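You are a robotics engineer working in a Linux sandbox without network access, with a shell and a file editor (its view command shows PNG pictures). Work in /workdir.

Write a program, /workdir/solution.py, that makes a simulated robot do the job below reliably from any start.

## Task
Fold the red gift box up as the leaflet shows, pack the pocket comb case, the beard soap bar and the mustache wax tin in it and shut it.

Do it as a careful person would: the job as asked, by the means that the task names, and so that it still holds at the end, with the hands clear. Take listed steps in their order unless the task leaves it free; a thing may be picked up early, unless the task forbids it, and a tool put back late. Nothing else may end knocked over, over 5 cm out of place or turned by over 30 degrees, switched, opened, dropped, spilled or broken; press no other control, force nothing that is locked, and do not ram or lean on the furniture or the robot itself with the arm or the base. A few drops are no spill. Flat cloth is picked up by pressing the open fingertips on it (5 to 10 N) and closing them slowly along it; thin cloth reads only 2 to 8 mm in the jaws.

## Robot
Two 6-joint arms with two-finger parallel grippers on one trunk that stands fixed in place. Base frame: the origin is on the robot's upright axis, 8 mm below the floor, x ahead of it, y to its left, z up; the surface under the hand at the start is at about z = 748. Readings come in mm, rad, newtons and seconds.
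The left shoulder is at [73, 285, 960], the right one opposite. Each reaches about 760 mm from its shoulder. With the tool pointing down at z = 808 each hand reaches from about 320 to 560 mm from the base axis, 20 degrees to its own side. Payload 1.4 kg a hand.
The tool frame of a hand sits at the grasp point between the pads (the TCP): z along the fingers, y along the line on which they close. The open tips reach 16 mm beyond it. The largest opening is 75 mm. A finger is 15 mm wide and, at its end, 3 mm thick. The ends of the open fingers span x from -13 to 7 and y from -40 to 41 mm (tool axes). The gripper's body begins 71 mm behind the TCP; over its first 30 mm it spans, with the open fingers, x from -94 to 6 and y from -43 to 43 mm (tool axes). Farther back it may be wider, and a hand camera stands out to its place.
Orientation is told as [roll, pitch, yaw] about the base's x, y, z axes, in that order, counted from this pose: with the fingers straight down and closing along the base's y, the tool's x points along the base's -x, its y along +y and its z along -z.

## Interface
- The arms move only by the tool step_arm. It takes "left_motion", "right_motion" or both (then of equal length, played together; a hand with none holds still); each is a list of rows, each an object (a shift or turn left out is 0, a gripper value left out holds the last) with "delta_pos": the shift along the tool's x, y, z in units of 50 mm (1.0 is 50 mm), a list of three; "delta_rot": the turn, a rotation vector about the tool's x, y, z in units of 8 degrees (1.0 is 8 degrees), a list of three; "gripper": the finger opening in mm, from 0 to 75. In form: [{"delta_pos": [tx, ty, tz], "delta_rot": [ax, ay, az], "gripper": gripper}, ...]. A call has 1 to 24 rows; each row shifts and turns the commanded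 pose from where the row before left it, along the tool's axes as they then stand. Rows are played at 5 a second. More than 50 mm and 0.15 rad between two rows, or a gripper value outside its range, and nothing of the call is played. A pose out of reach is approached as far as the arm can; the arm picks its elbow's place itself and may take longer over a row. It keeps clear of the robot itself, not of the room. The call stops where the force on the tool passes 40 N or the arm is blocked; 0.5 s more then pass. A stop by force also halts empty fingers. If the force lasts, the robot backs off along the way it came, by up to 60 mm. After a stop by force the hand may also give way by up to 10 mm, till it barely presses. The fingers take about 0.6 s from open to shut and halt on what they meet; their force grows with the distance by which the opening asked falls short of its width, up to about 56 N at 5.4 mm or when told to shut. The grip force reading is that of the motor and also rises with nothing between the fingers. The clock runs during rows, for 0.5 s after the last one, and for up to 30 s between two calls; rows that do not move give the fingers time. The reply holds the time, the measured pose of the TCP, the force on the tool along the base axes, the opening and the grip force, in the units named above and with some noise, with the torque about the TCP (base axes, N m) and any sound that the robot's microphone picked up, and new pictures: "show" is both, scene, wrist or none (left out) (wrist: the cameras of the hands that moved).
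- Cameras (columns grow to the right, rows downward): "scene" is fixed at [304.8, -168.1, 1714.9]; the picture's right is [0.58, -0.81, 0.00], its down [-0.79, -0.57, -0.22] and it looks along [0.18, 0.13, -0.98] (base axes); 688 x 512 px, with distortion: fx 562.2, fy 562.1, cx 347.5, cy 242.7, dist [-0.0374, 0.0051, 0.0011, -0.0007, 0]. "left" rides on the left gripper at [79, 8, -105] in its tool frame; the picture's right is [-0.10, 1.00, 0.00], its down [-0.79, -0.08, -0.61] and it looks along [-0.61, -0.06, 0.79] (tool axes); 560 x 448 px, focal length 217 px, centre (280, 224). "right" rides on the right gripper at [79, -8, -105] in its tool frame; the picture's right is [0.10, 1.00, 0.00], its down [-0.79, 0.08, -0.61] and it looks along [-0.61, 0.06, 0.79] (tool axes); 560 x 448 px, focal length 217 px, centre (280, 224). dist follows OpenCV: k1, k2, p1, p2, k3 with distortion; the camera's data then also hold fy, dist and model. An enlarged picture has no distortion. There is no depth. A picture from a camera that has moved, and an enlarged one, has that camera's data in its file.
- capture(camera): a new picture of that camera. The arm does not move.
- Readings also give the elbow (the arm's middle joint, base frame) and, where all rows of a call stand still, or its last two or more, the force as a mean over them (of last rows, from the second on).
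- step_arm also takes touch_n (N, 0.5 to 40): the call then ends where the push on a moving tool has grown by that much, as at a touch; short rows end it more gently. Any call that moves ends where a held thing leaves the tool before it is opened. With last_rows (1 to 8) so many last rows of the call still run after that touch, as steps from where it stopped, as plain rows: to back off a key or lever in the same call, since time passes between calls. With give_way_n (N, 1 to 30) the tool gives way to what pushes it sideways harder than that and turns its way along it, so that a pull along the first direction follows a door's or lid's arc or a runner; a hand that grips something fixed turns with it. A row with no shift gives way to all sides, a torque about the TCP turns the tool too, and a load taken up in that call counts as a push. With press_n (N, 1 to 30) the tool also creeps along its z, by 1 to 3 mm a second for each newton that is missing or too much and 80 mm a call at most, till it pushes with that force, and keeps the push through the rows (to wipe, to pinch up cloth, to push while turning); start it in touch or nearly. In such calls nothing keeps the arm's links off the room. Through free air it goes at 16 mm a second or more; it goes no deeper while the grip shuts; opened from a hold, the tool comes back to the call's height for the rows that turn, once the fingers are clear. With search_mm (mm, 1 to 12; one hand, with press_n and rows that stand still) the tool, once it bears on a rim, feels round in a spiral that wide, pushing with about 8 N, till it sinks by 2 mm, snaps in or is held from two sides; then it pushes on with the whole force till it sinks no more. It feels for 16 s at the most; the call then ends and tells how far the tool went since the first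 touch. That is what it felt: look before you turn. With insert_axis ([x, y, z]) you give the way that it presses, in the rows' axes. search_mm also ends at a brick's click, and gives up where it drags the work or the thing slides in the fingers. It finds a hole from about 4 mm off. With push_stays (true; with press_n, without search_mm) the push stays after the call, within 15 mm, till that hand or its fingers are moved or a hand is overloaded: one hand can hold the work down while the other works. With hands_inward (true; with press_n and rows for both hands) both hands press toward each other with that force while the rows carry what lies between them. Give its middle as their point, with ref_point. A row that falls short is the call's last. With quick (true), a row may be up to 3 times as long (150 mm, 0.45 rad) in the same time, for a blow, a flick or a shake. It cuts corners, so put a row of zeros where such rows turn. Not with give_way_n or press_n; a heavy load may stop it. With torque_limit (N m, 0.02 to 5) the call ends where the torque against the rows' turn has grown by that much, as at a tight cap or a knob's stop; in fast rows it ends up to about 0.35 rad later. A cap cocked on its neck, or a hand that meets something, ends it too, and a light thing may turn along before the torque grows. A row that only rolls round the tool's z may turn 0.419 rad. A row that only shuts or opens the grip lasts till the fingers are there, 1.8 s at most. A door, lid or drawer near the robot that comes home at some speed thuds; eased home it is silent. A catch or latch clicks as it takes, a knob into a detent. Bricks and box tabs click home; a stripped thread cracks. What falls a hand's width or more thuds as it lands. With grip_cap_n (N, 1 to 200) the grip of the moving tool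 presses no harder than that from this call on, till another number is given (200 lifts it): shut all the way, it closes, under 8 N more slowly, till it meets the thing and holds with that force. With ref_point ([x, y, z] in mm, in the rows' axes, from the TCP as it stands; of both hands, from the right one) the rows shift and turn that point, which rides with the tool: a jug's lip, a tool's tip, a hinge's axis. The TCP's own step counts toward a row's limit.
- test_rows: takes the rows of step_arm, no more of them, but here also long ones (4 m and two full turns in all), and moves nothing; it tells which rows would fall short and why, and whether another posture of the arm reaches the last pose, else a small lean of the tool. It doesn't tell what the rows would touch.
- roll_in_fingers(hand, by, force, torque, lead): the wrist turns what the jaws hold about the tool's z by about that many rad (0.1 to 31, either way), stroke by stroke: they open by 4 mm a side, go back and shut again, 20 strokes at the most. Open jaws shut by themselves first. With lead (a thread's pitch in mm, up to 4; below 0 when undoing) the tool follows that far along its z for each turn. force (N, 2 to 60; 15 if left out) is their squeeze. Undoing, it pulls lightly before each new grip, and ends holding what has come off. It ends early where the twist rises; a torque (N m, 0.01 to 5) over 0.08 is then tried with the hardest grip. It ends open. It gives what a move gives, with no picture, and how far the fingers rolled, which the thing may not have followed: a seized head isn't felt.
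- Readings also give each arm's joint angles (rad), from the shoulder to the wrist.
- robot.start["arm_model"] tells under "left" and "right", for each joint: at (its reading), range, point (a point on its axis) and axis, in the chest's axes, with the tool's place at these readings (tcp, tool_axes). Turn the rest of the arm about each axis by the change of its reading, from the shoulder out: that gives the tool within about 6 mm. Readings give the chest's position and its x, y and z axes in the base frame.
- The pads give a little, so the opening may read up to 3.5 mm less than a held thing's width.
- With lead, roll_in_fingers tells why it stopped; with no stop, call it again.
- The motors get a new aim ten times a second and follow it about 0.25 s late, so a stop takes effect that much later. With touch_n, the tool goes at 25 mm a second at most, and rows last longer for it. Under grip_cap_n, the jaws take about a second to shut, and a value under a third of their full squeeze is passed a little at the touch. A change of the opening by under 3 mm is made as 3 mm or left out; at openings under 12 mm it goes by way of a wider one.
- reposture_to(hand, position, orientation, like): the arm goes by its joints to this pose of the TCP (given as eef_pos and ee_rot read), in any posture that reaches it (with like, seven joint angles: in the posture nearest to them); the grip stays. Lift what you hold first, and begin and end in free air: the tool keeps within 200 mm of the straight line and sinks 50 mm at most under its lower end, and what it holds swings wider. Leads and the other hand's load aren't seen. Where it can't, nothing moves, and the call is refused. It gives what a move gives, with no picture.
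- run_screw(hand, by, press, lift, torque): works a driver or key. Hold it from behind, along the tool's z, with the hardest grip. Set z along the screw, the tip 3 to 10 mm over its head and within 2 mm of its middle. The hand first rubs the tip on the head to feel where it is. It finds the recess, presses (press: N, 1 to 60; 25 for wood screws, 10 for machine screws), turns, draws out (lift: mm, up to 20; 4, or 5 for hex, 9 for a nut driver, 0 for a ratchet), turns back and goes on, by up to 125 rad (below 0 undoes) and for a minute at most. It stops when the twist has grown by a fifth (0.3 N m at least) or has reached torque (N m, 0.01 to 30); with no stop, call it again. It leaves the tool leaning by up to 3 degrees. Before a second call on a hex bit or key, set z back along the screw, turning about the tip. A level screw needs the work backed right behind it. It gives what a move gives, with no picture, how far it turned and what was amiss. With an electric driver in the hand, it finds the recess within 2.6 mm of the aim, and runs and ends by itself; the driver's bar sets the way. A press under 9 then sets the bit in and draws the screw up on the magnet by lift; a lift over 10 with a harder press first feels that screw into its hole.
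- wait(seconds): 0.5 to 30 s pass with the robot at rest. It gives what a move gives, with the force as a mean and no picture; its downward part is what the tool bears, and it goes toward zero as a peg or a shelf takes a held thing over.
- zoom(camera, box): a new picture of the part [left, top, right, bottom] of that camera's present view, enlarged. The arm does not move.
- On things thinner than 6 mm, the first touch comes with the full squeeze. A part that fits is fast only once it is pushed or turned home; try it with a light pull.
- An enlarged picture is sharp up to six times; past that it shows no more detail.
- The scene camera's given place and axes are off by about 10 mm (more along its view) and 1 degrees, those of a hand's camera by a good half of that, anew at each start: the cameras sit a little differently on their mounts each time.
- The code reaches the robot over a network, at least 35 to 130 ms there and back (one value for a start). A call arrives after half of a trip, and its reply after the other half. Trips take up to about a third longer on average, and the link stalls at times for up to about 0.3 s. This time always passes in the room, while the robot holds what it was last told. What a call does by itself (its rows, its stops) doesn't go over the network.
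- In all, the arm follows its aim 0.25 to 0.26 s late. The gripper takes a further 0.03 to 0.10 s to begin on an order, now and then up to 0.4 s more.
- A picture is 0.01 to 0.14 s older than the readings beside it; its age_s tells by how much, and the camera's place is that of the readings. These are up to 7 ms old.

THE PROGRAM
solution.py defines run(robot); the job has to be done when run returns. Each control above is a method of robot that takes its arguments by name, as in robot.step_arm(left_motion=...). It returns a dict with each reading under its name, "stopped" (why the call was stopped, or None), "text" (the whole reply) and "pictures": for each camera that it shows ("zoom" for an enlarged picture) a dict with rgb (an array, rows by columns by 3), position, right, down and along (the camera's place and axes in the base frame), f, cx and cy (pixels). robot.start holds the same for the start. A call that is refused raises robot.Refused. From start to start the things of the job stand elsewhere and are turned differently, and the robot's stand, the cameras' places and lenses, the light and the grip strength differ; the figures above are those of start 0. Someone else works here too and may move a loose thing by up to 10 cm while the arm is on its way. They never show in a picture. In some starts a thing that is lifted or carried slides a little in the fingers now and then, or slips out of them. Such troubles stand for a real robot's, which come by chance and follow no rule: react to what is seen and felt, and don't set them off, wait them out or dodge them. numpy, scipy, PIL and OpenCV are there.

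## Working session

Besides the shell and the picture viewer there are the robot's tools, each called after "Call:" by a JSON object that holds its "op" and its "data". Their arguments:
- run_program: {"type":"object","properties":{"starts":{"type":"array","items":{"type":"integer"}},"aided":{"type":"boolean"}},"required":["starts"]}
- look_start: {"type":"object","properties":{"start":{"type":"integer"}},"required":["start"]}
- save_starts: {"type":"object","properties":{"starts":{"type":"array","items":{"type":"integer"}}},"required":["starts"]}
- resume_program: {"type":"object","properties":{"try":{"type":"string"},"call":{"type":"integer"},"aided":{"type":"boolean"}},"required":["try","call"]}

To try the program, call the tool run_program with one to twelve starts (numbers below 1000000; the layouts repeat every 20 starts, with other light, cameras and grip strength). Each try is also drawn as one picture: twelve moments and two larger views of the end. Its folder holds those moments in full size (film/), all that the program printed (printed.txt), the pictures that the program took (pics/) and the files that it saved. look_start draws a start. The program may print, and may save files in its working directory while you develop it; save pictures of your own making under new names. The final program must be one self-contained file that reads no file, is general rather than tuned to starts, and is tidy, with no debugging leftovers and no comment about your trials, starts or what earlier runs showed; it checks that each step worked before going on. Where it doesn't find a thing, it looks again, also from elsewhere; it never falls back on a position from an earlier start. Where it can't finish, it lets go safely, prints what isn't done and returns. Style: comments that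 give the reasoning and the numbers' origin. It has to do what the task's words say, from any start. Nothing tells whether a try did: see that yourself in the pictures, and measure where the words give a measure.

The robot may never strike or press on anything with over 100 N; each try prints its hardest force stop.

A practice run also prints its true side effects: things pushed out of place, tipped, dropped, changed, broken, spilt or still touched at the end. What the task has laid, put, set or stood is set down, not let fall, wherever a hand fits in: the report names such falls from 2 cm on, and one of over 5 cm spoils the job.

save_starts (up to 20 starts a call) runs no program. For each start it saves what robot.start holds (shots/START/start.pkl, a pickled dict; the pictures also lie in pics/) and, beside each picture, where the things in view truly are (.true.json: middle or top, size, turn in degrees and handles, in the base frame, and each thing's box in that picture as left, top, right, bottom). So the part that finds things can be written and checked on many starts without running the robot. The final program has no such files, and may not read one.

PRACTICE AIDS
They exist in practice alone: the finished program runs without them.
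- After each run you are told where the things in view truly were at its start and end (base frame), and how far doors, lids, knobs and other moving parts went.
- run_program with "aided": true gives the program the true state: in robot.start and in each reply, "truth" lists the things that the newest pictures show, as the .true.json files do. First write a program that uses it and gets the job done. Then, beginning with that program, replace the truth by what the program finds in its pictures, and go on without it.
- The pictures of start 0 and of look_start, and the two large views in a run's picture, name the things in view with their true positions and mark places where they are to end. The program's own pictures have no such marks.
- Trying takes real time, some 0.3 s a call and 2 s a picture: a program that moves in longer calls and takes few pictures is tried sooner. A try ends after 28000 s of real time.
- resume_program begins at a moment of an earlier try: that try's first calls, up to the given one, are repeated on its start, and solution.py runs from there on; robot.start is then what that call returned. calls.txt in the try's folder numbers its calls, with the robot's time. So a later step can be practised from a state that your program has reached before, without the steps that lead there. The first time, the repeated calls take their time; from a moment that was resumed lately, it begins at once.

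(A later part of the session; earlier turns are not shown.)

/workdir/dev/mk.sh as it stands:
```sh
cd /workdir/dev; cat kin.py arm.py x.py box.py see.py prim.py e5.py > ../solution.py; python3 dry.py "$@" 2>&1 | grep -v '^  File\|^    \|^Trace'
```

```bash
cd /workdir; d=$(ls -td runs/1*/ | head -1); echo $d; cut -c1-200 $d/o.txt; cut -c1-160 $d/trace.txt | grep -E 'hoist|raise_side:|crease_r|roll_side|draw_down' | head -50
```

```text
runs/152_start154/
686 latch_side l Ri=50(79) Ro=10 Rt=30(2)
689 latch_side l Ri=43(79) Ro=9 Rt=37(2)
box [394.1   3.2 743.2] -89.65899260891686
717 raise_side r Ri=37 Ro=38 Rt=0
783 latch_side r mv[-4  7  0] Rbe=85(89) Rfe=84(89) Ri=40(78) Ro=53 Rt=68(31)
830 latch_side r Ri=48(78) Ro=53 Rt=61(31)
875 latch_side r Ri=54(78) Ro=53 Rt=55(31)
922 latch_side r Ri=60(78) Ro=53 Rt=48(31)
FAILED 922 Failure('could not latch the right side')
700 hoist_side:10 R[152.9   1.2  97. ] g34 F[ 1 -2 -1]  Ri=79 Rt=1.5 Rw=-0.5
705 hoist_side:11 R[149.9  -1.5  80.8] g34 F[ 0  0 -1] 
706 hoist_side:12 R[149.6  -2.2  53.9] g34 F[0 0 1] 
707 hoist_side:13 R[153.2  -2.9  51.6] g2 F[0 1 1] box[-2.4 -0.4  0.1] Ri=73 Rt=-1.0
709 hoist_side:14 R[109.9  -3.8  99.8] g2 F[ 2 -2  1] box[-2.4 -0.4  0.1] Ri=15 Ro=71 Rt=-2.5
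710 hoist_side:15 box[-2.4 -0.4  0.1]
711 hoist_side:16 R[136.3  -1.4 121.4] g33 F[ 0  1 -1] box[-2.4 -0.4  0.1] Ri=36 Ro=38 Rt=-1.1
728 crease_ridge:8 R[166.6  -2.3  74.6] g0 F[ 1  1 -1] 
733 crease_ridge:9 R[149.1 -10.   69.1] g0 F[-1  0  0]  Ri=39
734 crease_ridge:10 R[79.3 -6.2 87.6] g0 F[2 0 1]  Ri=71 Ro=67 Rt=3.5
735 crease_ridge:11 R[67.2 -5.3 60.9] g0 F[ 0 -1  1]  Ri=107 Ro=65 Rt=7
736 crease_ridge:15 R[66.5 -4.1 58.9] g0 F[2 0 8] 
737 crease_ridge:15 R[66.6 -4.3 58.5] g0 F[ 2  0 13]  Rbe=95 Rfe=96
738 crease_ridge:15 R[67.  -4.1 58. ] g0 F[ 4  1 18] 
739 crease_ridge:15 R[67.5 -6.  56.3] g0 F[ 4  0 22] 
740 crease_ridge:16 
742 crease_ridge:17 R[146.9  -3.6  77. ] g0 F[0 1 0]  Rfe=92 Ri=53 Ro=37 Rt=1.5
744 roll_side:13 R[138.2   2.5 101. ] g74 F[1 1 0] 
749 roll_side:14 R[123.1  11.3  56.3] g74 F[9 0 5] box[-4.3  3.9  2.4] Li=90 Lt=90 Rbe=93 Ro=22 Rt=-0.3
750 roll_side:16 R[62.   0.1 76.6] g74 F[2 0 0] box[-7.   7.2  4.3] Ro=87
751 roll_side:18 R[71.  -3.5 58.7] g51 F[0 0 1] box[-7.1  7.2  4.3] Ri=77 Rt=3.7
752 roll_side:18 R[67.8  2.2 50.3] g51 F[1 0 0] box[-7.1  7.2  4.3] Ri=97 Ro=82 Rt=5.8
753 roll_side:18 R[64.9  4.4 42.8] g41 F[0 0 1] box[-7.1  7.2  4.3] Ri=111 Ro=88 Rt=8
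754 roll_side:18 R[66.8  4.8 34.7] g32 F[1 0 1] box[-7.2  7.5  4.5] Ri=127 Ro=90 Rt=9
755 roll_side:18 R[69.   5.  26.9] g28 F[ 1 -1  1] box[-7.2  7.5  4.5] Rbe=90 Rfe=90 Ri=138
756 roll_side:21 R[73.   4.4 19.7] g23 F[ 2 -2  2] box[-7.2  7.5  4.5] Rt=22
  !! 757 roll_side:23 stopped in row 4 (right hand): the held thing left the tool
758 roll_side:23 R[72.7  2.2 18.9] g18 F[0 2 0] box[-6.7  9.2  2.4] Li=85 Lt=96 Ri=134 Rt=31
759 roll_side:23 R[75.8  0.1 17.9] g14 F[1 1 1] box[-6.3  8.5  2. ] Ri=131 Rt=39
  !! 760 roll_side:23 stopped in row 4 (right hand): the held thing left the tool
  !! 761 roll_side:23 stopped in row 1 (right hand): the held thing left the tool
762 roll_side:23 R[77.8  0.1 17.7] g10 F[-1  1  2] box[-5.6  9.8  1. ] Ri=128 Rt=47
763 roll_side:24 R[79.2 -1.8 17.6] g6 F[-2  2 -1] box[-5.9  8.5  0.2] Ri=126 Rt=53
764 draw_down:4 R[79.3 -1.8 17.6] g6 F[-2  1  1] box[-5.9  8.5  0.2]
765 draw_down:6 R[80.2 -2.4 10.9] g6 F[0 1 7] box[-5.9  8.5  0.2] Ri=124 Rt=55
766 draw_down:6 R[80.7 -2.6  6.7] g6 F[-1  1  6] box[-5.9  8.5  0.2]
767 draw_down:7 R[78.4 -5.4 16.6] g14 F[-1  1 -1] box[-5.9  8.5  0.2] Ri=127 Rt=46
768 draw_down:4 R[78.9 -6.3 16.1] g6 F[ 0  2 -1] box[-6.1  8.5 -0. ] Rt=54
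769 draw_down:6 R[80.1 -6.2  9. ] g6 F[0 1 8] box[-6.1  8.5 -0. ] Ri=124
770 draw_down:6 R[80.2 -6.2  6.5] g6 F[0 1 8] box[-6.1  8.5 -0. ]
771 draw_down:7 R[77.6 -5.9 15.3] g14 F[ 0  0 -1] box[-6.1  8.5 -0. ] Rt=46
772 draw_down:4 R[79.  -6.5 15.3] g6 F[-3  1 -1] box[-6.   7.8 -0.3] Rt=54
773 draw_down:6 R[80.5 -6.1 10.2] g6 F[0 0 8] box[-6.   7.8 -0.3]
774 draw_down:6 R[80.5 -5.7  6.2] g6 F[-1  0 10] box[-6.   7.8 -0.3]
775 draw_down:7 R[77.8 -4.6 15.3] g12 F[ 0  1 -2] box[-6.   7.8 -0.3] Rt=46
776 draw_down:10 R[60.7 -6.3 15. ] g50 F[ 1 -1  0] box[-6.   7.8 -0.3] Ri=94 Ro=85 Rt=36
777 roll_side:28 R[127.2  -7.8  93.4] g74 F[-1  0 -1] box[-6.   7.8 -0.3] Ri=78 Ro=52 Rt=31
794 roll_side:13 R[129.5  -8.3  94.5] g74 F[1 0 1] 
799 roll_side:14 R[99.4 -6.2 61.4] g74 F[ 0  0 -2] 
800 roll_side:16 R[65.3 -6.1 70.4] g74 F[ 2  1 -1]  Ro=89
```

```bash
cd /workdir/src; ls -la; cat mk.sh; wc -l p*.py
```

```text
total 260
drwxr-xr-x  2 agent agent  4096 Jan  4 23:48 .
drwxr-xr-x 18 agent agent  4096 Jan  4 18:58 ..
-rw-r--r--  1 agent agent  8216 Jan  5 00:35 dev.py
-rw-r--r--  1 agent agent  4255 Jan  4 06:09 dry.py
-rw-r--r--  1 agent agent  1153 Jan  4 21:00 e.py
-rw-r--r--  1 agent agent  1095 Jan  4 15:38 e2.py
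-rw-r--r--  1 agent agent   142 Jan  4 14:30 e3.py
-rw-r--r--  1 agent agent   217 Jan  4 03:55 ed.py
-rw-r--r--  1 agent agent   912 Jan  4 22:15 env.py
-rw-r--r--  1 agent agent  1274 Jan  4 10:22 ev.py
-rw-r--r--  1 agent agent  1136 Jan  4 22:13 lf.py
-rw-r--r--  1 agent agent  1090 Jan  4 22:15 lf2.py
-rw-r--r--  1 agent agent  1069 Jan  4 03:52 lv.py
-rw-r--r--  1 agent agent  3036 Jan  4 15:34 mc.py
-rw-r--r--  1 agent agent  2914 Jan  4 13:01 mg.py
-rw-r--r--  1 agent agent   251 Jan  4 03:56 mk.sh
-rw-r--r--  1 agent agent  3463 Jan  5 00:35 p1_base.py
-rw-r--r--  1 agent agent 13888 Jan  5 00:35 p2_arm.py
-rw-r--r--  1 agent agent  7495 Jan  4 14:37 p3_box.py
-rw-r--r--  1 agent agent 12709 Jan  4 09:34 p4a_see.py
-rw-r--r--  1 agent agent  9728 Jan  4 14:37 p4b_measure.py
-rw-r--r--  1 agent agent  4505 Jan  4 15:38 p4c_things.py
-rw-r--r--  1 agent agent 12105 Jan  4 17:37 p5_bench.py
-rw-r--r--  1 agent agent 27429 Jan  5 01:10 p6_fold.py
-rw-r--r--  1 agent agent 14212 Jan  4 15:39 p7_pack.py
-rw-r--r--  1 agent agent  9787 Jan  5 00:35 p8_job.py
-rw-r--r--  1 agent agent   802 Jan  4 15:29 pics.py
-rw-r--r--  1 agent agent   580 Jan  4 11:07 res.sh
-rw-r--r--  1 agent agent  4890 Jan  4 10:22 sim.py
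-rw-r--r--  1 agent agent   540 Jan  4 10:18 st.py
-rw-r--r--  1 agent agent   263 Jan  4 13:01 t.py
-rw-r--r--  1 agent agent   850 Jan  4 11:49 th.py
-rw-r--r--  1 agent agent   193 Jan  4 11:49 tk.sh
-rw-r--r--  1 agent agent  1888 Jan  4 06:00 tm.py
-rw-r--r--  1 agent agent   840 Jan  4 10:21 tt.py
-rw-r--r--  1 agent agent   767 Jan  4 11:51 x.py
-rw-r--r--  1 agent agent   616 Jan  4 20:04 x100.py
-rw-r--r--  1 agent agent   454 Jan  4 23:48 xr.py
# sh mk.sh [python lines appended]  -> dev build;  FINAL=1 sh mk.sh -> final build
cd /workdir/src; cat p[0-9]*.py > ../solution.py
[ -n "$FINAL" ] || { cat dev.py >> ../solution.py; echo "$*" >> ../solution.py; }
python3 -m py_compile ../solution.py
   125 p1_base.py
   265 p2_arm.py
   154 p3_box.py
   248 p4a_see.py
   168 p4b_measure.py
    81 p4c_things.py
   218 p5_bench.py
   486 p6_fold.py
   252 p7_pack.py
   212 p8_job.py
    10 pics.py
  2219 total
```

```bash
cd /workdir/src; cat p6_fold.py
```

```text
# ---------------------------------------------------------------------------- folding

class Folder(Bench):
    """The single folds.  Each begins with both hands clear; `hand` folds and the other one holds.

    Points of touch are taken from the die cut, about 10 mm inside a free edge for the longest lever.
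    The hand's leans keep its 100 mm wide body and its camera off the table, the card and the other hand.
    The angle `top` to which a crease is bent follows from sprung_back(), the waits from the card's creep.
    """

    def angle(self, hand, name):
        return self.folds[crease(hand, name)]

    def hold_flat(self, hand, point, R, force, jaws=0, clear=(0, 0, 28)):
        """Press card that lies on the table.  The hand lands gently before it bears down."""
        spot = aim((*point, 3), R, jaws=jaws)
        self.enter(hand, beside(spot, *clear))
        self.way_out[hand] = [beside(spot, *clear)]
        self.go(hand, beside(spot, z=25), beside(spot, z=7), step=12, exact=True)
        self.bear_down(hand, spot, force)
        return pressing(spot, force)

    def hold_side(self, hand, force):
        """Two spread fingertips on the flat side flap keep the box from turning."""
        self.hold_flat(hand, (178, 0), facing(0, 35), force, 70, clear=(20, -8, 30))

    def hold_middle(self, hand):
        return self.hold_flat(hand, (28, 0), facing(0, 42), 20, 52)

    def hold_base(self, hand):
        return self.hold_flat(hand, (36, -7), facing(9, 28, 342), 12, clear=(26, -7, 72))

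    def hold_wall(self, hand, force, v=-10, u=70, rock=20):
        """Lay the shut fingers across the top of a finished side wall."""
        spot = aim((u, v, 60), abreast(72, rock), jaws=0)
        if self.here(hand).pose[0, 3] > 200:
            self.enter(hand, beside(spot, 40, 0, 30))
        self.go(hand, beside(spot, 40, 0, 30), beside(spot, z=8), exact=True)
        self.way_out[hand] = [beside(spot, z=10), beside(spot, 60, -15 - v / 2, 24)]
        self.bear_down(hand, spot, force)

    def hold_corner(self, hand):
        """At the wall's front end the hand leaves room for the lid and for the other hand."""
        self.hold_wall(hand, 14, v=-42, u=73, rock=18)

    def hold_any_side(self, hand):
        if self.angle(hand, 'outer') > 60:
            self.hold_wall(hand, 10)
        else:
            self.hold_side(hand, 12)

    def bear_down(self, hand, spot, force):
        self.go(hand, *[pressing(spot, 3)] * 3, step=3)
        if self.stray(hand)[2] < -7:
            raise Trouble('the holding hand has missed the box')
        self.go(hand, pressing(spot, force))

    def pop(self, hand, holder, edge, radius, start, top, duck=0):
        """Lift a flap off the table.  Nothing gets under flat card, so a pad is pushed against its
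        cut edge and carries it up by friction, on an arc about the crease.  The very tip may lose
        the edge, but leaves it a little higher each time, till a stroke has a lasting hold.
        duck: how much farther the hand rocks toward the robot on its way, to pass the lid's wing."""
        # Rocking the hand puts the pad's corner lowest; near the trunk, the hand camera has less room for that.
        rock = np.interp(self.box[0, 3] + edge[1], (294, 312), (3, 11))

        def pad(out, up, push=0, down=0):
            R = abreast(6, rock + np.interp(-out, (3, 13), (0, duck)), -4)
            return aim((edge[0] + out, edge[1], up), R, (-push, 0, -down), 50, (6, -25, 0))

        def brace(push):    # the holder leans against the push, so that its soft joints stay put
            return holder._replace(force=holder.force - (.7 * push, 0, 0))

        def stroke(push, angles, seconds):
            self.go(hand, pad(4, 6), step=15, exact=True)
            # Land 3 mm outside the edge and slide in; the table's friction takes 2.4 N of the push.
            self.go(hand, pad(3, 0, 0, 1), pad(3, 0, 0, 2.5), *[pad(3, 0, 0, 4)] * 2, *[pad(0, 0, 6.4, 4)] * 2,
                    pad(0, 0, push, 4), other=[holder] * 7 + [brace(4)] * 3 + [brace(push)], step=2)
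            arc = [cos_sin(angle) for angle in angles]
            self.go(hand, *[pad(radius * (c - 1), radius * s, push * c, .8 * push * s) for c, s in arc], step=11)
            self.wait(seconds)
            held = self.stray(hand)[0] > -6     # without the edge, the pushing hand overshoots
            c, s = arc[-1]
            self.go(hand, pad(radius * (c - 1), .8 * radius * s), pad(10, .7 * radius * s), pad(10, 25), other=[holder])
            return held

        self.enter(hand, pad(8, 40))
        for _ in range(4):
            if start > 12 or stroke(6, (10, 20, 40), 3):
                break
        stroke(4, range(20, top + 1, 20), 7)
        self.go(hand, beside(pad(12, 60), 15))

    def pop_ear(self, hand, wall):
        """A long wall is too stiff to be lifted by friction, so its ear is bent up to serve as a handle."""
        edge = 137.4, {'back': 76, 'front': -80}[wall]
        self.pop(hand, self.hold_middle(OTHER[hand]), edge, 51.4, self.angle(hand, wall + '_ear'), 60)

    def raise_wall(self, hand, wall):
        """Swing a long wall up by that handle, far enough for a finger to get behind it."""
        self.hold_middle(OTHER[hand])
        ear, away = wall + '_ear', {'back': 1, 'front': -1}[wall]
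        start, bent = max(0, self.angle(hand, wall)), max(35, self.angle(hand, ear))
        top, force = {'back': (84, 5.5), 'front': (76, 3)}[wall]        # the back wall carries the lid

        def grip(angle, ear_angle=60, out=28, jaws=None, lift=0):
            # The hand turns only half as far as the wall; the ear pivots between the pads.
            on_ear = aim((86 + out, away * 94, 1), abreast(90, 0, away * angle / 2 + 6), spot=(0, 0, -12)).pose
            return Aim(panel(ear, **{wall: angle, ear: ear_angle}) @ on_ear, lift * hinge(wall, angle)[:3, 2], jaws)

        self.enter(hand, grip(start, bent, 82, 26))
        self.go(hand, grip(start, bent, 68), exact=True)
        self.go(hand, grip(start, bent + 12, 34, 20), step=8, exact=True)
        self.go(hand, *[grip(start, bent + 12, jaws=0)] * 9, grip_cap_n=12)
        self.go(hand, grip(start), *[grip(angle, lift=force) for angle in np.linspace(start, top, 9)], step=8)
        self.wait(8)
        self.go(hand, grip(top - 10), grip(top - 20), *[grip(top - 20, jaws=24)] * 3, grip(top - 24, out=70), step=10)

    def flatten_ear(self, hand, wall):
        """Undo the handle, or it would prop the wall up.  Close to the wall's crease, which is as easily undone."""
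        self.hold_side(OTHER[hand], 12)
        ear, away = wall + '_ear', {'back': 1, 'front': -1}[wall]
        start = self.angle(hand, ear) + 15

        def finger(angle):
            T = panel(ear, **{wall: self.angle(hand, wall), ear: angle})
            return aim(apply(T, (124, away * 76, 4)), facing(0, 15, 0), jaws=0, spot=(3, 0, 0))

        self.enter(hand, beside(finger(start), z=50))
        self.go(hand, finger(start), step=12, exact=True)
        self.go(hand, *map(finger, np.linspace(start, -4, 6)), step=5)
        self.wait(4)
        self.go(hand, finger(20), beside(finger(20), z=50))

    def stand_back(self, hand, top=156, force=7):
        """From behind, push the back wall over until its ears bear on the card below."""
        self.hold_side(OTHER[hand], 22)
        start = min(self.angle(hand, 'back'), 70)

        def finger(angle, push=0, rock=0):
            c, s = cos_sin(angle)
            # Below the lid, or its crease would give.  Till the wall is upright the finger's thick part
            # does the pushing, and it has to pass under the wing, so the tip stays lower still.
            height = max(23, 49 * s - 4 * c - np.interp(angle, (95, 120), (11, 0)))
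            R = abreast(np.interp(angle, (95, 125, 150), (69, 50, 40)), rock)
            return aim((71, 56 + 49 * c + 4 * s, height), R, (0, -push * s, push * c), 0, (3, 0, 0))

        self.enter(hand, aim((185, 100, 45), abreast(55, 8), jaws=0))
        self.go(hand, beside(finger(start), 78, 10), beside(finger(start), 0, 10))
        self.go(hand, *[finger(a, np.interp(a, (60, top - 18, top), (1, 2, force)))
                        for a in np.linspace(start, top, 15)], step=12)
        self.wait(10)
        back = [finger(a, rock=np.interp(a, (80, 130), (-14, 0))) for a in np.linspace(top - 11, 83, 5)]
        self.go(hand, *back, beside(back[-1], 85), aim((230, 45, 110), abreast(60, 10)), step=15)

    def stand_front(self, hand, top=156, force=7):
        self.hold_side(OTHER[hand], 22)
        start, flip = min(self.angle(hand, 'front'), 70), np.diag([1., -1, 1])
        R = rz(270) @ flip @ abreast(15, 32) @ flip

        def finger(angle, push=0, gap=0):
            (c, s), (c_low, s_low) = cos_sin(angle), cos_sin(max(angle, 70))
            # The tip hangs 12 mm past the wall's edge.
            point = (62, -56 - 57.4 * c + 12 * c_low - 4 * s_low - gap, 57.4 * s - 12 * s_low - 4 * c_low)
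            return aim(point, R, (0, push * s, push * c), 0)

        self.enter(hand, beside(finger(start, gap=22), z=38))
        self.go(hand, finger(start, gap=22), finger(start, gap=10), step=15, exact=True)
        self.go(hand, *[finger(a, np.interp(a, (top - 18, top), (2.5, force)))
                        for a in np.linspace(start + 2, top, 13)], step=8)
        self.wait(10)
        self.go(hand, *map(finger, np.linspace(top, 80, 6)[1:]), aim((80, -90, 100), R), step=10)

    def fold_back_ear(self, hand):
        """One stroke near the ear's end, ever lower on it, so that the wall is not levered open."""
        self.hold_side(OTHER[hand], 15)
        start, top = min(self.angle(hand, 'back_ear') - 5, 40), 158
        wall = min(self.angle(hand, 'back'), 90)
        postures = np.array([(265, 55, 355), (258, 56, 346), (244, 58, 333), (220, 58, 315)])

        def finger(angle, gap=0, push=1, farthest=None):
            point = [np.interp(farthest or angle, (0, 90, top), track) for track in ((125, 128, 130), (77, 74, 68))]
            R = facing(*[np.interp(angle, (-22, 40, 95, top), column) for column in postures.T])
            return against('back_ear', dict(back=wall, back_ear=angle), point, R, gap, push)

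        self.enter(hand, beside(finger(start, 9), 45, 0, 20))
        self.go(hand, beside(finger(start, 9), 30), finger(start, 9), step=12, exact=True)
        self.go(hand, *map(finger, np.linspace(start, 90, 7)[1:]), step=10)
        self.go(hand, *map(finger, np.linspace(90, top, 5)[1:]), step=10)
        self.wait(7)
        rest = sprung_back(top)
        off = finger(rest, 12, 0, top)
        self.go(hand, *[finger(top + part * (rest - top), 2 * part, 0, top) for part in (.25, .5, .75, 1)],
                off, beside(off, 60, 0, 20), step=10)

    def fold_front_ear(self, hand):
        """Shut fingers start the ear; then they open, and the second one backs the wall meanwhile."""
        self.hold_side(OTHER[hand], 15)
        start, top = 40 if self.angle(hand, 'front_ear') > 45 else -20, 156

        def touch(angle, R, gap, push):
            point = np.interp(angle, (0, top), (126, 129)), np.interp(angle, (0, top), (-72, -68))
            return against('front_ear', dict(front=92, front_ear=angle), point, R, gap,
                           push * np.interp(angle, (100, 140), (1, .3)), FINGER * (1, -1, 1))

        def shut(angle, gap=0):
            R = facing(np.interp(angle, (40, 95), (349, 354)), 45, np.interp(angle, (-22, 95), (330, 340)))
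            return touch(angle, R, gap, 1)

        def spread(angle, gap=0):
            camera = np.interp(angle, (40, 90), (352, 360))
            one = touch(angle, facing(camera, 44, camera + np.interp(angle, (100, 125), (0, 3))), gap, 1)
            to_wall = one.pose[1, 3] + 57 + np.interp(angle, (100, 130), (5, 0))
            jaws = 50 if angle < 100 else min(50, to_wall)
            return Aim(one.pose @ shift(0, jaws / 2, 0), one.force, jaws)

        self.enter(hand, beside(shut(start, 9), 45, 0, 25))
        self.go(hand, beside(shut(start, 9), 30, 0, 3), shut(start, 9), step=12, exact=True)
        self.go(hand, *map(shut, np.linspace(start, 95, 7)[1:]), step=10)
        self.go(hand, shut(75, 3), shut(55, 3), shut(42, 8), *[spread(42, 8)] * 3, step=10)
        self.go(hand, *map(spread, (60, 80, 100)), step=10)
        self.go(hand, *map(spread, np.linspace(100, top, 7)[1:]), step=4)
        self.wait(7)
        rest = sprung_back(top)
        off = spread(rest, 12)
        self.go(hand, *[spread(top + part * (rest - top), 2 * part) for part in (.25, .5, .75, 1)],
                off, beside(off, 60, 0, 20), step=6)

    def pop_side(self, hand):
        self.pop(hand, self.hold_base(OTHER[hand]), (206.8, -13), 58, self.side_lift(hand), 80, duck=21)

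    def side_bend(self, hand):
        """The ridge's two creases lie too close together for the cameras to tell them apart."""
        return self.angle(hand, 'top') + self.angle(hand, 'inner')

    def side_lift(self, hand):
        return self.angle(hand, 'outer') + self.side_bend(hand)

    def raise_side(self, hand):
        """The back of the inner finger pushes the raised end inward until the outer wall stands."""
        self.hold_base(OTHER[hand])
        if self.side_bend(hand) > 58:
            return self.hoist_side(hand)
        jaws = 70

        def finger(outer, top, inner, push=0, gap=0):
            T, total = panel('inner', outer=outer, top=top, inner=inner), outer + top + inner
            if total < 80:      # on the cut edge, 12 mm above the tip; later the tip on the face
                point, spot = apply(T, (206.8, -5, 0)), (0, jaws / 2 + 5, -12)
            else:
                point, spot = apply(T, (195, -5, -2)), (0, jaws / 2 + 1.5, -1)
            return aim(point + (gap, 0, 0), abreast(np.interp(total, (32, 100, 140), (8, 25, 35)), 33),
                       push * T[:3, 2], jaws, spot)

        self.enter(hand, beside(finger(0, 8, 24, gap=20), z=25))
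        self.go(hand, finger(0, 8, 24, gap=10), step=12, exact=True)
        shapes = [(0, 8, 24), (0, 12, 33), (0, 15, 45)] + [(outer, 18, 52) for outer in (8, 20, 35, 50, 65, 78, 87)]
        self.go(hand, *[finger(*shape, push=1.5) for shape in shapes], step=8)
        self.wait(6)
        self.go(hand, finger(75, 14, 42), finger(60, 10, 32), finger(50, 8, 28, gap=8),
                finger(45, 8, 28, gap=25), step=10)

    def hoist_side(self, hand):
        """A push may fold the end over and leave the outer wall lying.  The end then serves as a handle:
        carried up and in, it bends the wall's crease and straightens its own."""
        now = {name: self.angle(hand, name) for name in ('outer', 'top', 'inner')}
        R = abreast(10, 33)

        def grip(outer, jaws=None, lift=0):
            return aim(apply(panel('inner', outer=outer, inner=80 - outer), (188, -5, 1)), R, (0, 0, lift), jaws)

        end = aim(apply(panel('inner', **now), (206.8, -5, 1)), R, jaws=34)
        self.enter(hand, beside(end, z=25))
        self.go(hand, beside(end, z=10), exact=True)
        self.go(hand, beside(end, z=-18), step=8)
        self.go(hand, *[beside(end, z=-18)._replace(jaws=0)] * 10, grip_cap_n=14)
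        self.go(hand, *[grip(outer, lift=1) for outer in np.linspace(now['outer'], 87, 9)], step=5)
        self.wait(6)
        self.go(hand, grip(70), grip(50), *[grip(50, 34)] * 3, beside(grip(50), z=35), step=8)

    def crease_ridge(self, hand):
        """The side wall has two creases 5 mm apart.  The stiffer one gives only when the ridge is
        pressed hard from above, and without it the tabs cannot reach their slots."""
        def finger(outer, top, inner, inward=0, down=0, gap=0):
            point = apply(panel('inner', outer=outer, top=top, inner=inner), (175, -10, -1))
            return aim(point + (gap, 0, 0), abreast(76, 10), (-inward, 0, -down), 0, (3, -2, 0))

        bent = np.clip(self.side_bend(hand) - 15, 33, 70)
        self.enter(hand, finger(44, 8, bent, gap=25))
        self.go(hand, finger(44, 8, bent, gap=10), exact=True)
        self.go(hand, *[finger(outer, 8, bent, .6) for outer in (44, 60, 70, 80, 88)], step=6)
        self.go(hand, finger(90, 15, max(bent, 50), 1.5, 1.5), finger(90, 20, 70, 1.5, 3), step=4)
        for force in (10, 15, 20, 25):
            if self.stray(hand)[2] < -18:
                raise Trouble('the finger has slipped off the ridge')
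            self.go(hand, *[finger(90, 20, 70, 3, force)] * 2, step=4)
        self.wait(6)
        self.go(hand, finger(90, 20, 70, 1, 2), *[finger(outer, 20, 40) for outer in (88, 70, 50)],
                finger(50, 20, 30, gap=20), step=6)

    def roll_side(self, hand):
        """Pinch the inner wall down over the ears, then draw it down until its tabs click home."""
        def rear(outer, gap=0, push=0):     # the lower fingertip on the outer wall, the upper one over the flap's end
            point = apply(panel('outer', outer=outer), (130, -8, 0)) + (gap, 0, 0)
            R = abreast(np.interp(outer, (50, 90), (55, 45)), np.interp(outer, (50, 90), (24, 30)))
            return aim(point, R, (-push, 0, 0), 74, (4, -37, 0))

        def pinch(top, inner, down_inside, up_outside):
            a = apply(panel('inner', outer=89, top=top, inner=inner), (151 + down_inside, -5, 0))
            b = apply(panel('outer', outer=89), (88.3 + up_outside, -5, 0))
            R = abreast(np.degrees(np.arctan2(a[2] - b[2], b[0] - a[0])), 33)
            return aim((a + b) / 2, R, (-1, 0, -.7), min(75, norm(b - a)), (4, 0, 0))

        self.enter(hand, beside(rear(46, 35), z=35))
        self.go(hand, rear(46, 5), step=15, exact=True)
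        try:
            self.go(hand, *[rear(outer, push=1) for outer in (50, 60, 70, 80, 89)], step=6)
            for shape in (54, 16, 34, 38), (55, 40, 40, 34), (68, 48, 40, 32), (80, 56, 40, 28), (86, 62, 42, 22):
                self.go(hand, *[pinch(*shape)] * 3, step=3, turn=.05)
                if self.arms[hand].width > pinch(*shape).jaws + 10:
                    raise Trouble('the flap stands edgewise in the jaws')
            self.go(hand, astride(19, 0, 30), astride(18, -4, 25), step=3, turn=.05)
            for width in 20, 15, 10:        # the tabs scrape over the base here, so the grip is capped
                self.go(hand, *[astride(18, -4, width)] * 3, step=2, turn=.05, grip_cap_n=18)
            self.go(hand, *[astride(18, -4, 6, 0)] * 4, *[astride(18, 0, 6, 0)] * 2)
            self.draw_down(hand)
        finally:
            # Out by the way in: a wall that has not latched springs open and would hang in rising jaws.
            self.go(hand, astride(34, 20, 74), *map(rear, (88, 70, 46)), beside(rear(46, 35), z=35),
                    step=10, grip_cap_n=200)

    def draw_down(self, hand):
        """A firm pinch carries the tabs past their slots; under a light one they drop in as the jaws slide down."""
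        clicks = self.clicks
        for _ in range(3):
            self.go(hand, *[astride(18, 0, 6, 0)] * 8, grip_cap_n=3)
            for z in 12, 8:
                self.go(hand, *[astride(z, 0, 6, 0, 7)] * 4, step=.7)
            self.go(hand, astride(12, 0, 6, 0), *[astride(12, 0, 13)] * 3, astride(20, 0, 13), step=4)
            if self.clicks > clicks:
                break
        self.go(hand, *[astride(18, 0, 50)] * 3, step=4)

    def seat_side(self, hand):
        """For a wall that stays rolled over but has not clicked: draw it down again, then press on its ridge."""
        over = beside(astride(80, 0, 36), 14)
        self.enter(hand, over)
        self.go(hand, beside(over, z=-60), step=10, exact=True)
        self.go(hand, astride(20, 0, 13), step=3)
        self.draw_down(hand)
        self.go(hand, beside(over, z=-55), over, self.gate(over), step=10, grip_cap_n=200)
        self.hold_wall(hand, 18)

    def latch_side(self, hand):
        self.hold_any_side(OTHER[hand])
        if self.angle(hand, 'outer') > 80:
            return self.seat_side(hand)
        if self.side_bend(hand) < 90:       # bent any farther, the flap would duck under the finger
            self.crease_ridge(hand)
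        self.roll_side(hand)

    def fold_wing(self, hand):
        """The other hand steadies the upright lid by the tuck flap, which is still flat."""
        holder, start, top = OTHER[hand], min(self.angle(hand, 'wing'), 45), 153
        lid = dict(back=90, lid=0)

        def steady(u, z, jaws=None, down=0):
            return aim((u, 55, z), facing(0, 24), (0, 0, -down), jaws)

        def finger(angle, gap=0):
            R = facing(np.interp(angle, (0, 155), (360, 348)), 50, np.interp(angle, (0, 155), (362, 330)))
            return against('wing', dict(lid, wing=angle), (119, 188), R, gap, 1)

        self.swing({holder: steady(150, 215, 50), hand: beside(finger(start, 15), 70, 0, 20)})
        self.go(holder, steady(70, 205), steady(10, 203), other=[finger(start, 12)], exact=True)
        self.way_out[holder] = [steady(10, 203, 40)] * 3 + [steady(70, 205), steady(150, 215)]
        self.go(holder, *[steady(10, 203, 0)] * 5, steady(10, 203, 0, 4))
        for angles in np.linspace(start, 50, 3), (70, 95), (115, 135, top):
            self.go(hand, *map(finger, angles), step=8)
        self.wait(7)
        rest = sprung_back(top)
        self.go(hand, *[finger(top + part * (rest - top), 2 * part) for part in (.25, .5, .75, 1)],
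                finger(rest, 15), step=8)

    def fold_tuck(self, hand):
        """A push would bend the lid instead, so the nearly shut jaws twist the flap like a wrench.
        Once it is bent over, a finger can press it on from above."""
        self.hold_wall(OTHER[hand], 10, v=-30)
        top = 132

        def wrench(angle, up=10, jaws=4, lid=0):
            R = abreast(90, 0, np.interp(angle, (20, 80), (65, 90)))
            flap = panel('tuck', back=90, lid=lid, tuck=angle - lid)
            return Aim(flap @ pose(R, (0, 223.7 + up, 1)), np.zeros(3), jaws)

        def finger(angle, gap=0, down=2, farthest=None):
            R = rx(np.interp(farthest or angle, (60, 150), (5, 20))) @ facing(0, 25)
            return pressing(against('tuck', dict(back=90, tuck=angle), (0, 264.7), R, gap), down)

        if self.angle(hand, 'tuck') < 40:
            self.swing({hand: beside(wrench(0, 75, 40), 140, -30)})
            self.go(hand, wrench(0, 68, 40), wrench(0, 10, 40), exact=True)
            self.go(hand, *[wrench(0)] * 3, *[wrench(a, lid=-a / 9) for a in (15, 30, 45, 60, 75, 86)])
            self.wait(7)
            self.go(hand, wrench(70, lid=-4), wrench(58), wrench(58, jaws=30), wrench(58, 75, 30),
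                    beside(wrench(58, 75, 0), 0, 10, 25))
        else:
            self.enter(hand, finger(55, 25, 0))
        self.go(hand, finger(55, 25, 0), finger(55, 10, 0), exact=True)
        for angles in (55, 70, 85), (100, 115, top):
            self.go(hand, *map(finger, angles), step=8)
        self.wait(8)
        rest = sprung_back(top)
        self.go(hand, *[finger(a, 0, 0, top) for a in np.linspace(top, rest, 5)[1:]], finger(rest, 25, 0, top), step=8)

    @staticmethod
    def on_lid(angle, gap=0, forward=0, down=0):
        R = rx(np.interp(angle, (0, 45, 90), (-6, 0, 5))) @ facing(0, np.interp(angle, (0, 60), (45, 30)))
        return pressing(against('lid', dict(back=90, lid=angle), (-5, 202), R, gap), down, forward)

    def lower_lid(self, hand):
        """Bring the lid down until the tuck flap nearly meets the front wall; it springs back half way."""
        start = min(self.angle(hand, 'lid'), 30)
        self.hold_corner(OTHER[hand])
        self.enter(hand, beside(self.on_lid(start, 8), z=50))
        self.go(hand, self.on_lid(start, 8), exact=True)
        self.go(hand, *[self.on_lid(a, 0, 2, 1) for a in np.linspace(start, 38, 4)], self.on_lid(50, 0, 1, 1), step=8)
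        self.wait(6)
        self.go(hand, self.on_lid(40), self.on_lid(30), step=8)
        self.leave(OTHER[hand])     # it is in the wing's way; from here on the push is downward and holds the box
        self.go(hand, *[self.on_lid(a, down=1) for a in (42, 54, 65, 75, 83)], step=8)
        self.wait(8)
        self.go(hand, *map(self.on_lid, (70, 60, 50)), self.on_lid(50, 30), step=8)

    def tuck_in(self, hand):
        """The flap's end passes inside the front wall only while it is bent by more than 103 degrees.
        One hand stands behind the box; the other pinches flap and lid and leads both down."""
        lid, tuck, steerer = self.angle(hand, 'lid'), self.angle(hand, 'tuck'), OTHER[hand]

        def stop(gap, z=20, push=0):        # leaning back, the finger lies flat on the wall and clears the other hand
            return aim((-8, 65 + gap, z), rx(-16) @ facing(0, 39), (0, -push, 0), 0)

        def rear(lid):
            return apply(panel('lid', back=90, lid=lid), (5, 193.7, -4))

        def pinch(front, lid, push=0):      # the front fingertip at that (v, z), the rear one on the lid
            a, b = np.r_[5, front], rear(lid)
            R = rx(np.degrees(np.arctan2(b[2] - a[2], b[1] - a[1]))) @ facing(0, 38)
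            return aim((a + b) / 2, R, (0, push, 0), min(75, norm(b - a)))

        def press(lid):     # the rear finger alone; the front one passes outside the wall
            return aim(rear(lid), rx(10) @ facing(0, 38), (0, 0, -1), 56, (0, -28, 0))

        _, end, height = apply(panel('tuck', back=90, lid=lid, tuck=tuck), (5, 275.6, 0))
        over = pinch((end + 7, height + 23), lid - 8)
        self.enter(hand, stop(12, 110))
        self.go(hand, stop(8, 40), stop(4), step=15, exact=True)
        self.enter(steerer, beside(over, 40, 0, 40))
        self.go(steerer, over, exact=True)
        self.go(hand, stop(0), step=3)
        # At first the lid ducks instead of the flap bending, so the front finger goes down before it goes in.
        # Once the flap hangs steeply, the finger rises to carry its end over the wall.
        path = [(end + 8, 80, 51, 0), (end + 18, 86, 51, .5), (-47, 94, 48, 1), (-36, 99, 48, 1.5),
                (-41, 86, 55, 2), (-43, 78, 61, 1.5), (-45, 69, 69, 1.5)]
        try:
            for v, z, angle, push in path:
                self.go(steerer, pinch((v, z), angle, push), other=[stop(0, push=max(1, push))], step=2, turn=.05)
                if self.arms[steerer].width > self.arms[steerer].goal.jaws + 7:
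                    raise Trouble('the lid has slid up between the jaws')
            self.go(steerer, press(74), other=[stop(0)], step=3, turn=.05)
            self.go(steerer, press(86), step=3)
        finally:        # wide open, the jaws cannot take the box along
            loose = self.here(steerer)._replace(jaws=75)
            self.go(steerer, *[loose] * 3, beside(loose, *-75 * loose.pose[:3, 2]), other=[stop(10)])
            self.go(hand, stop(15, 108))

    def press_lid(self, hand):
        self.enter(hand, self.on_lid(70, 25))
        self.go(hand, self.on_lid(72, 4), exact=True)
        path = (75, 1), (80, 2), (85, 3), (90, 3), (90, 6)      # the flaps rub on the walls, harder toward the end
        self.go(hand, *[self.on_lid(angle, down=force) for angle, force in path], step=3)
        self.wait(8)
        # A shut lid's top is 58 mm up.  The fingertip tells that more finely than the cameras do.
        self.lid_home = self.arms[hand].tip()[2, 3] - self.box[2, 3] < 62
        self.go(hand, self.on_lid(90), self.on_lid(90, 60), step=8)
```

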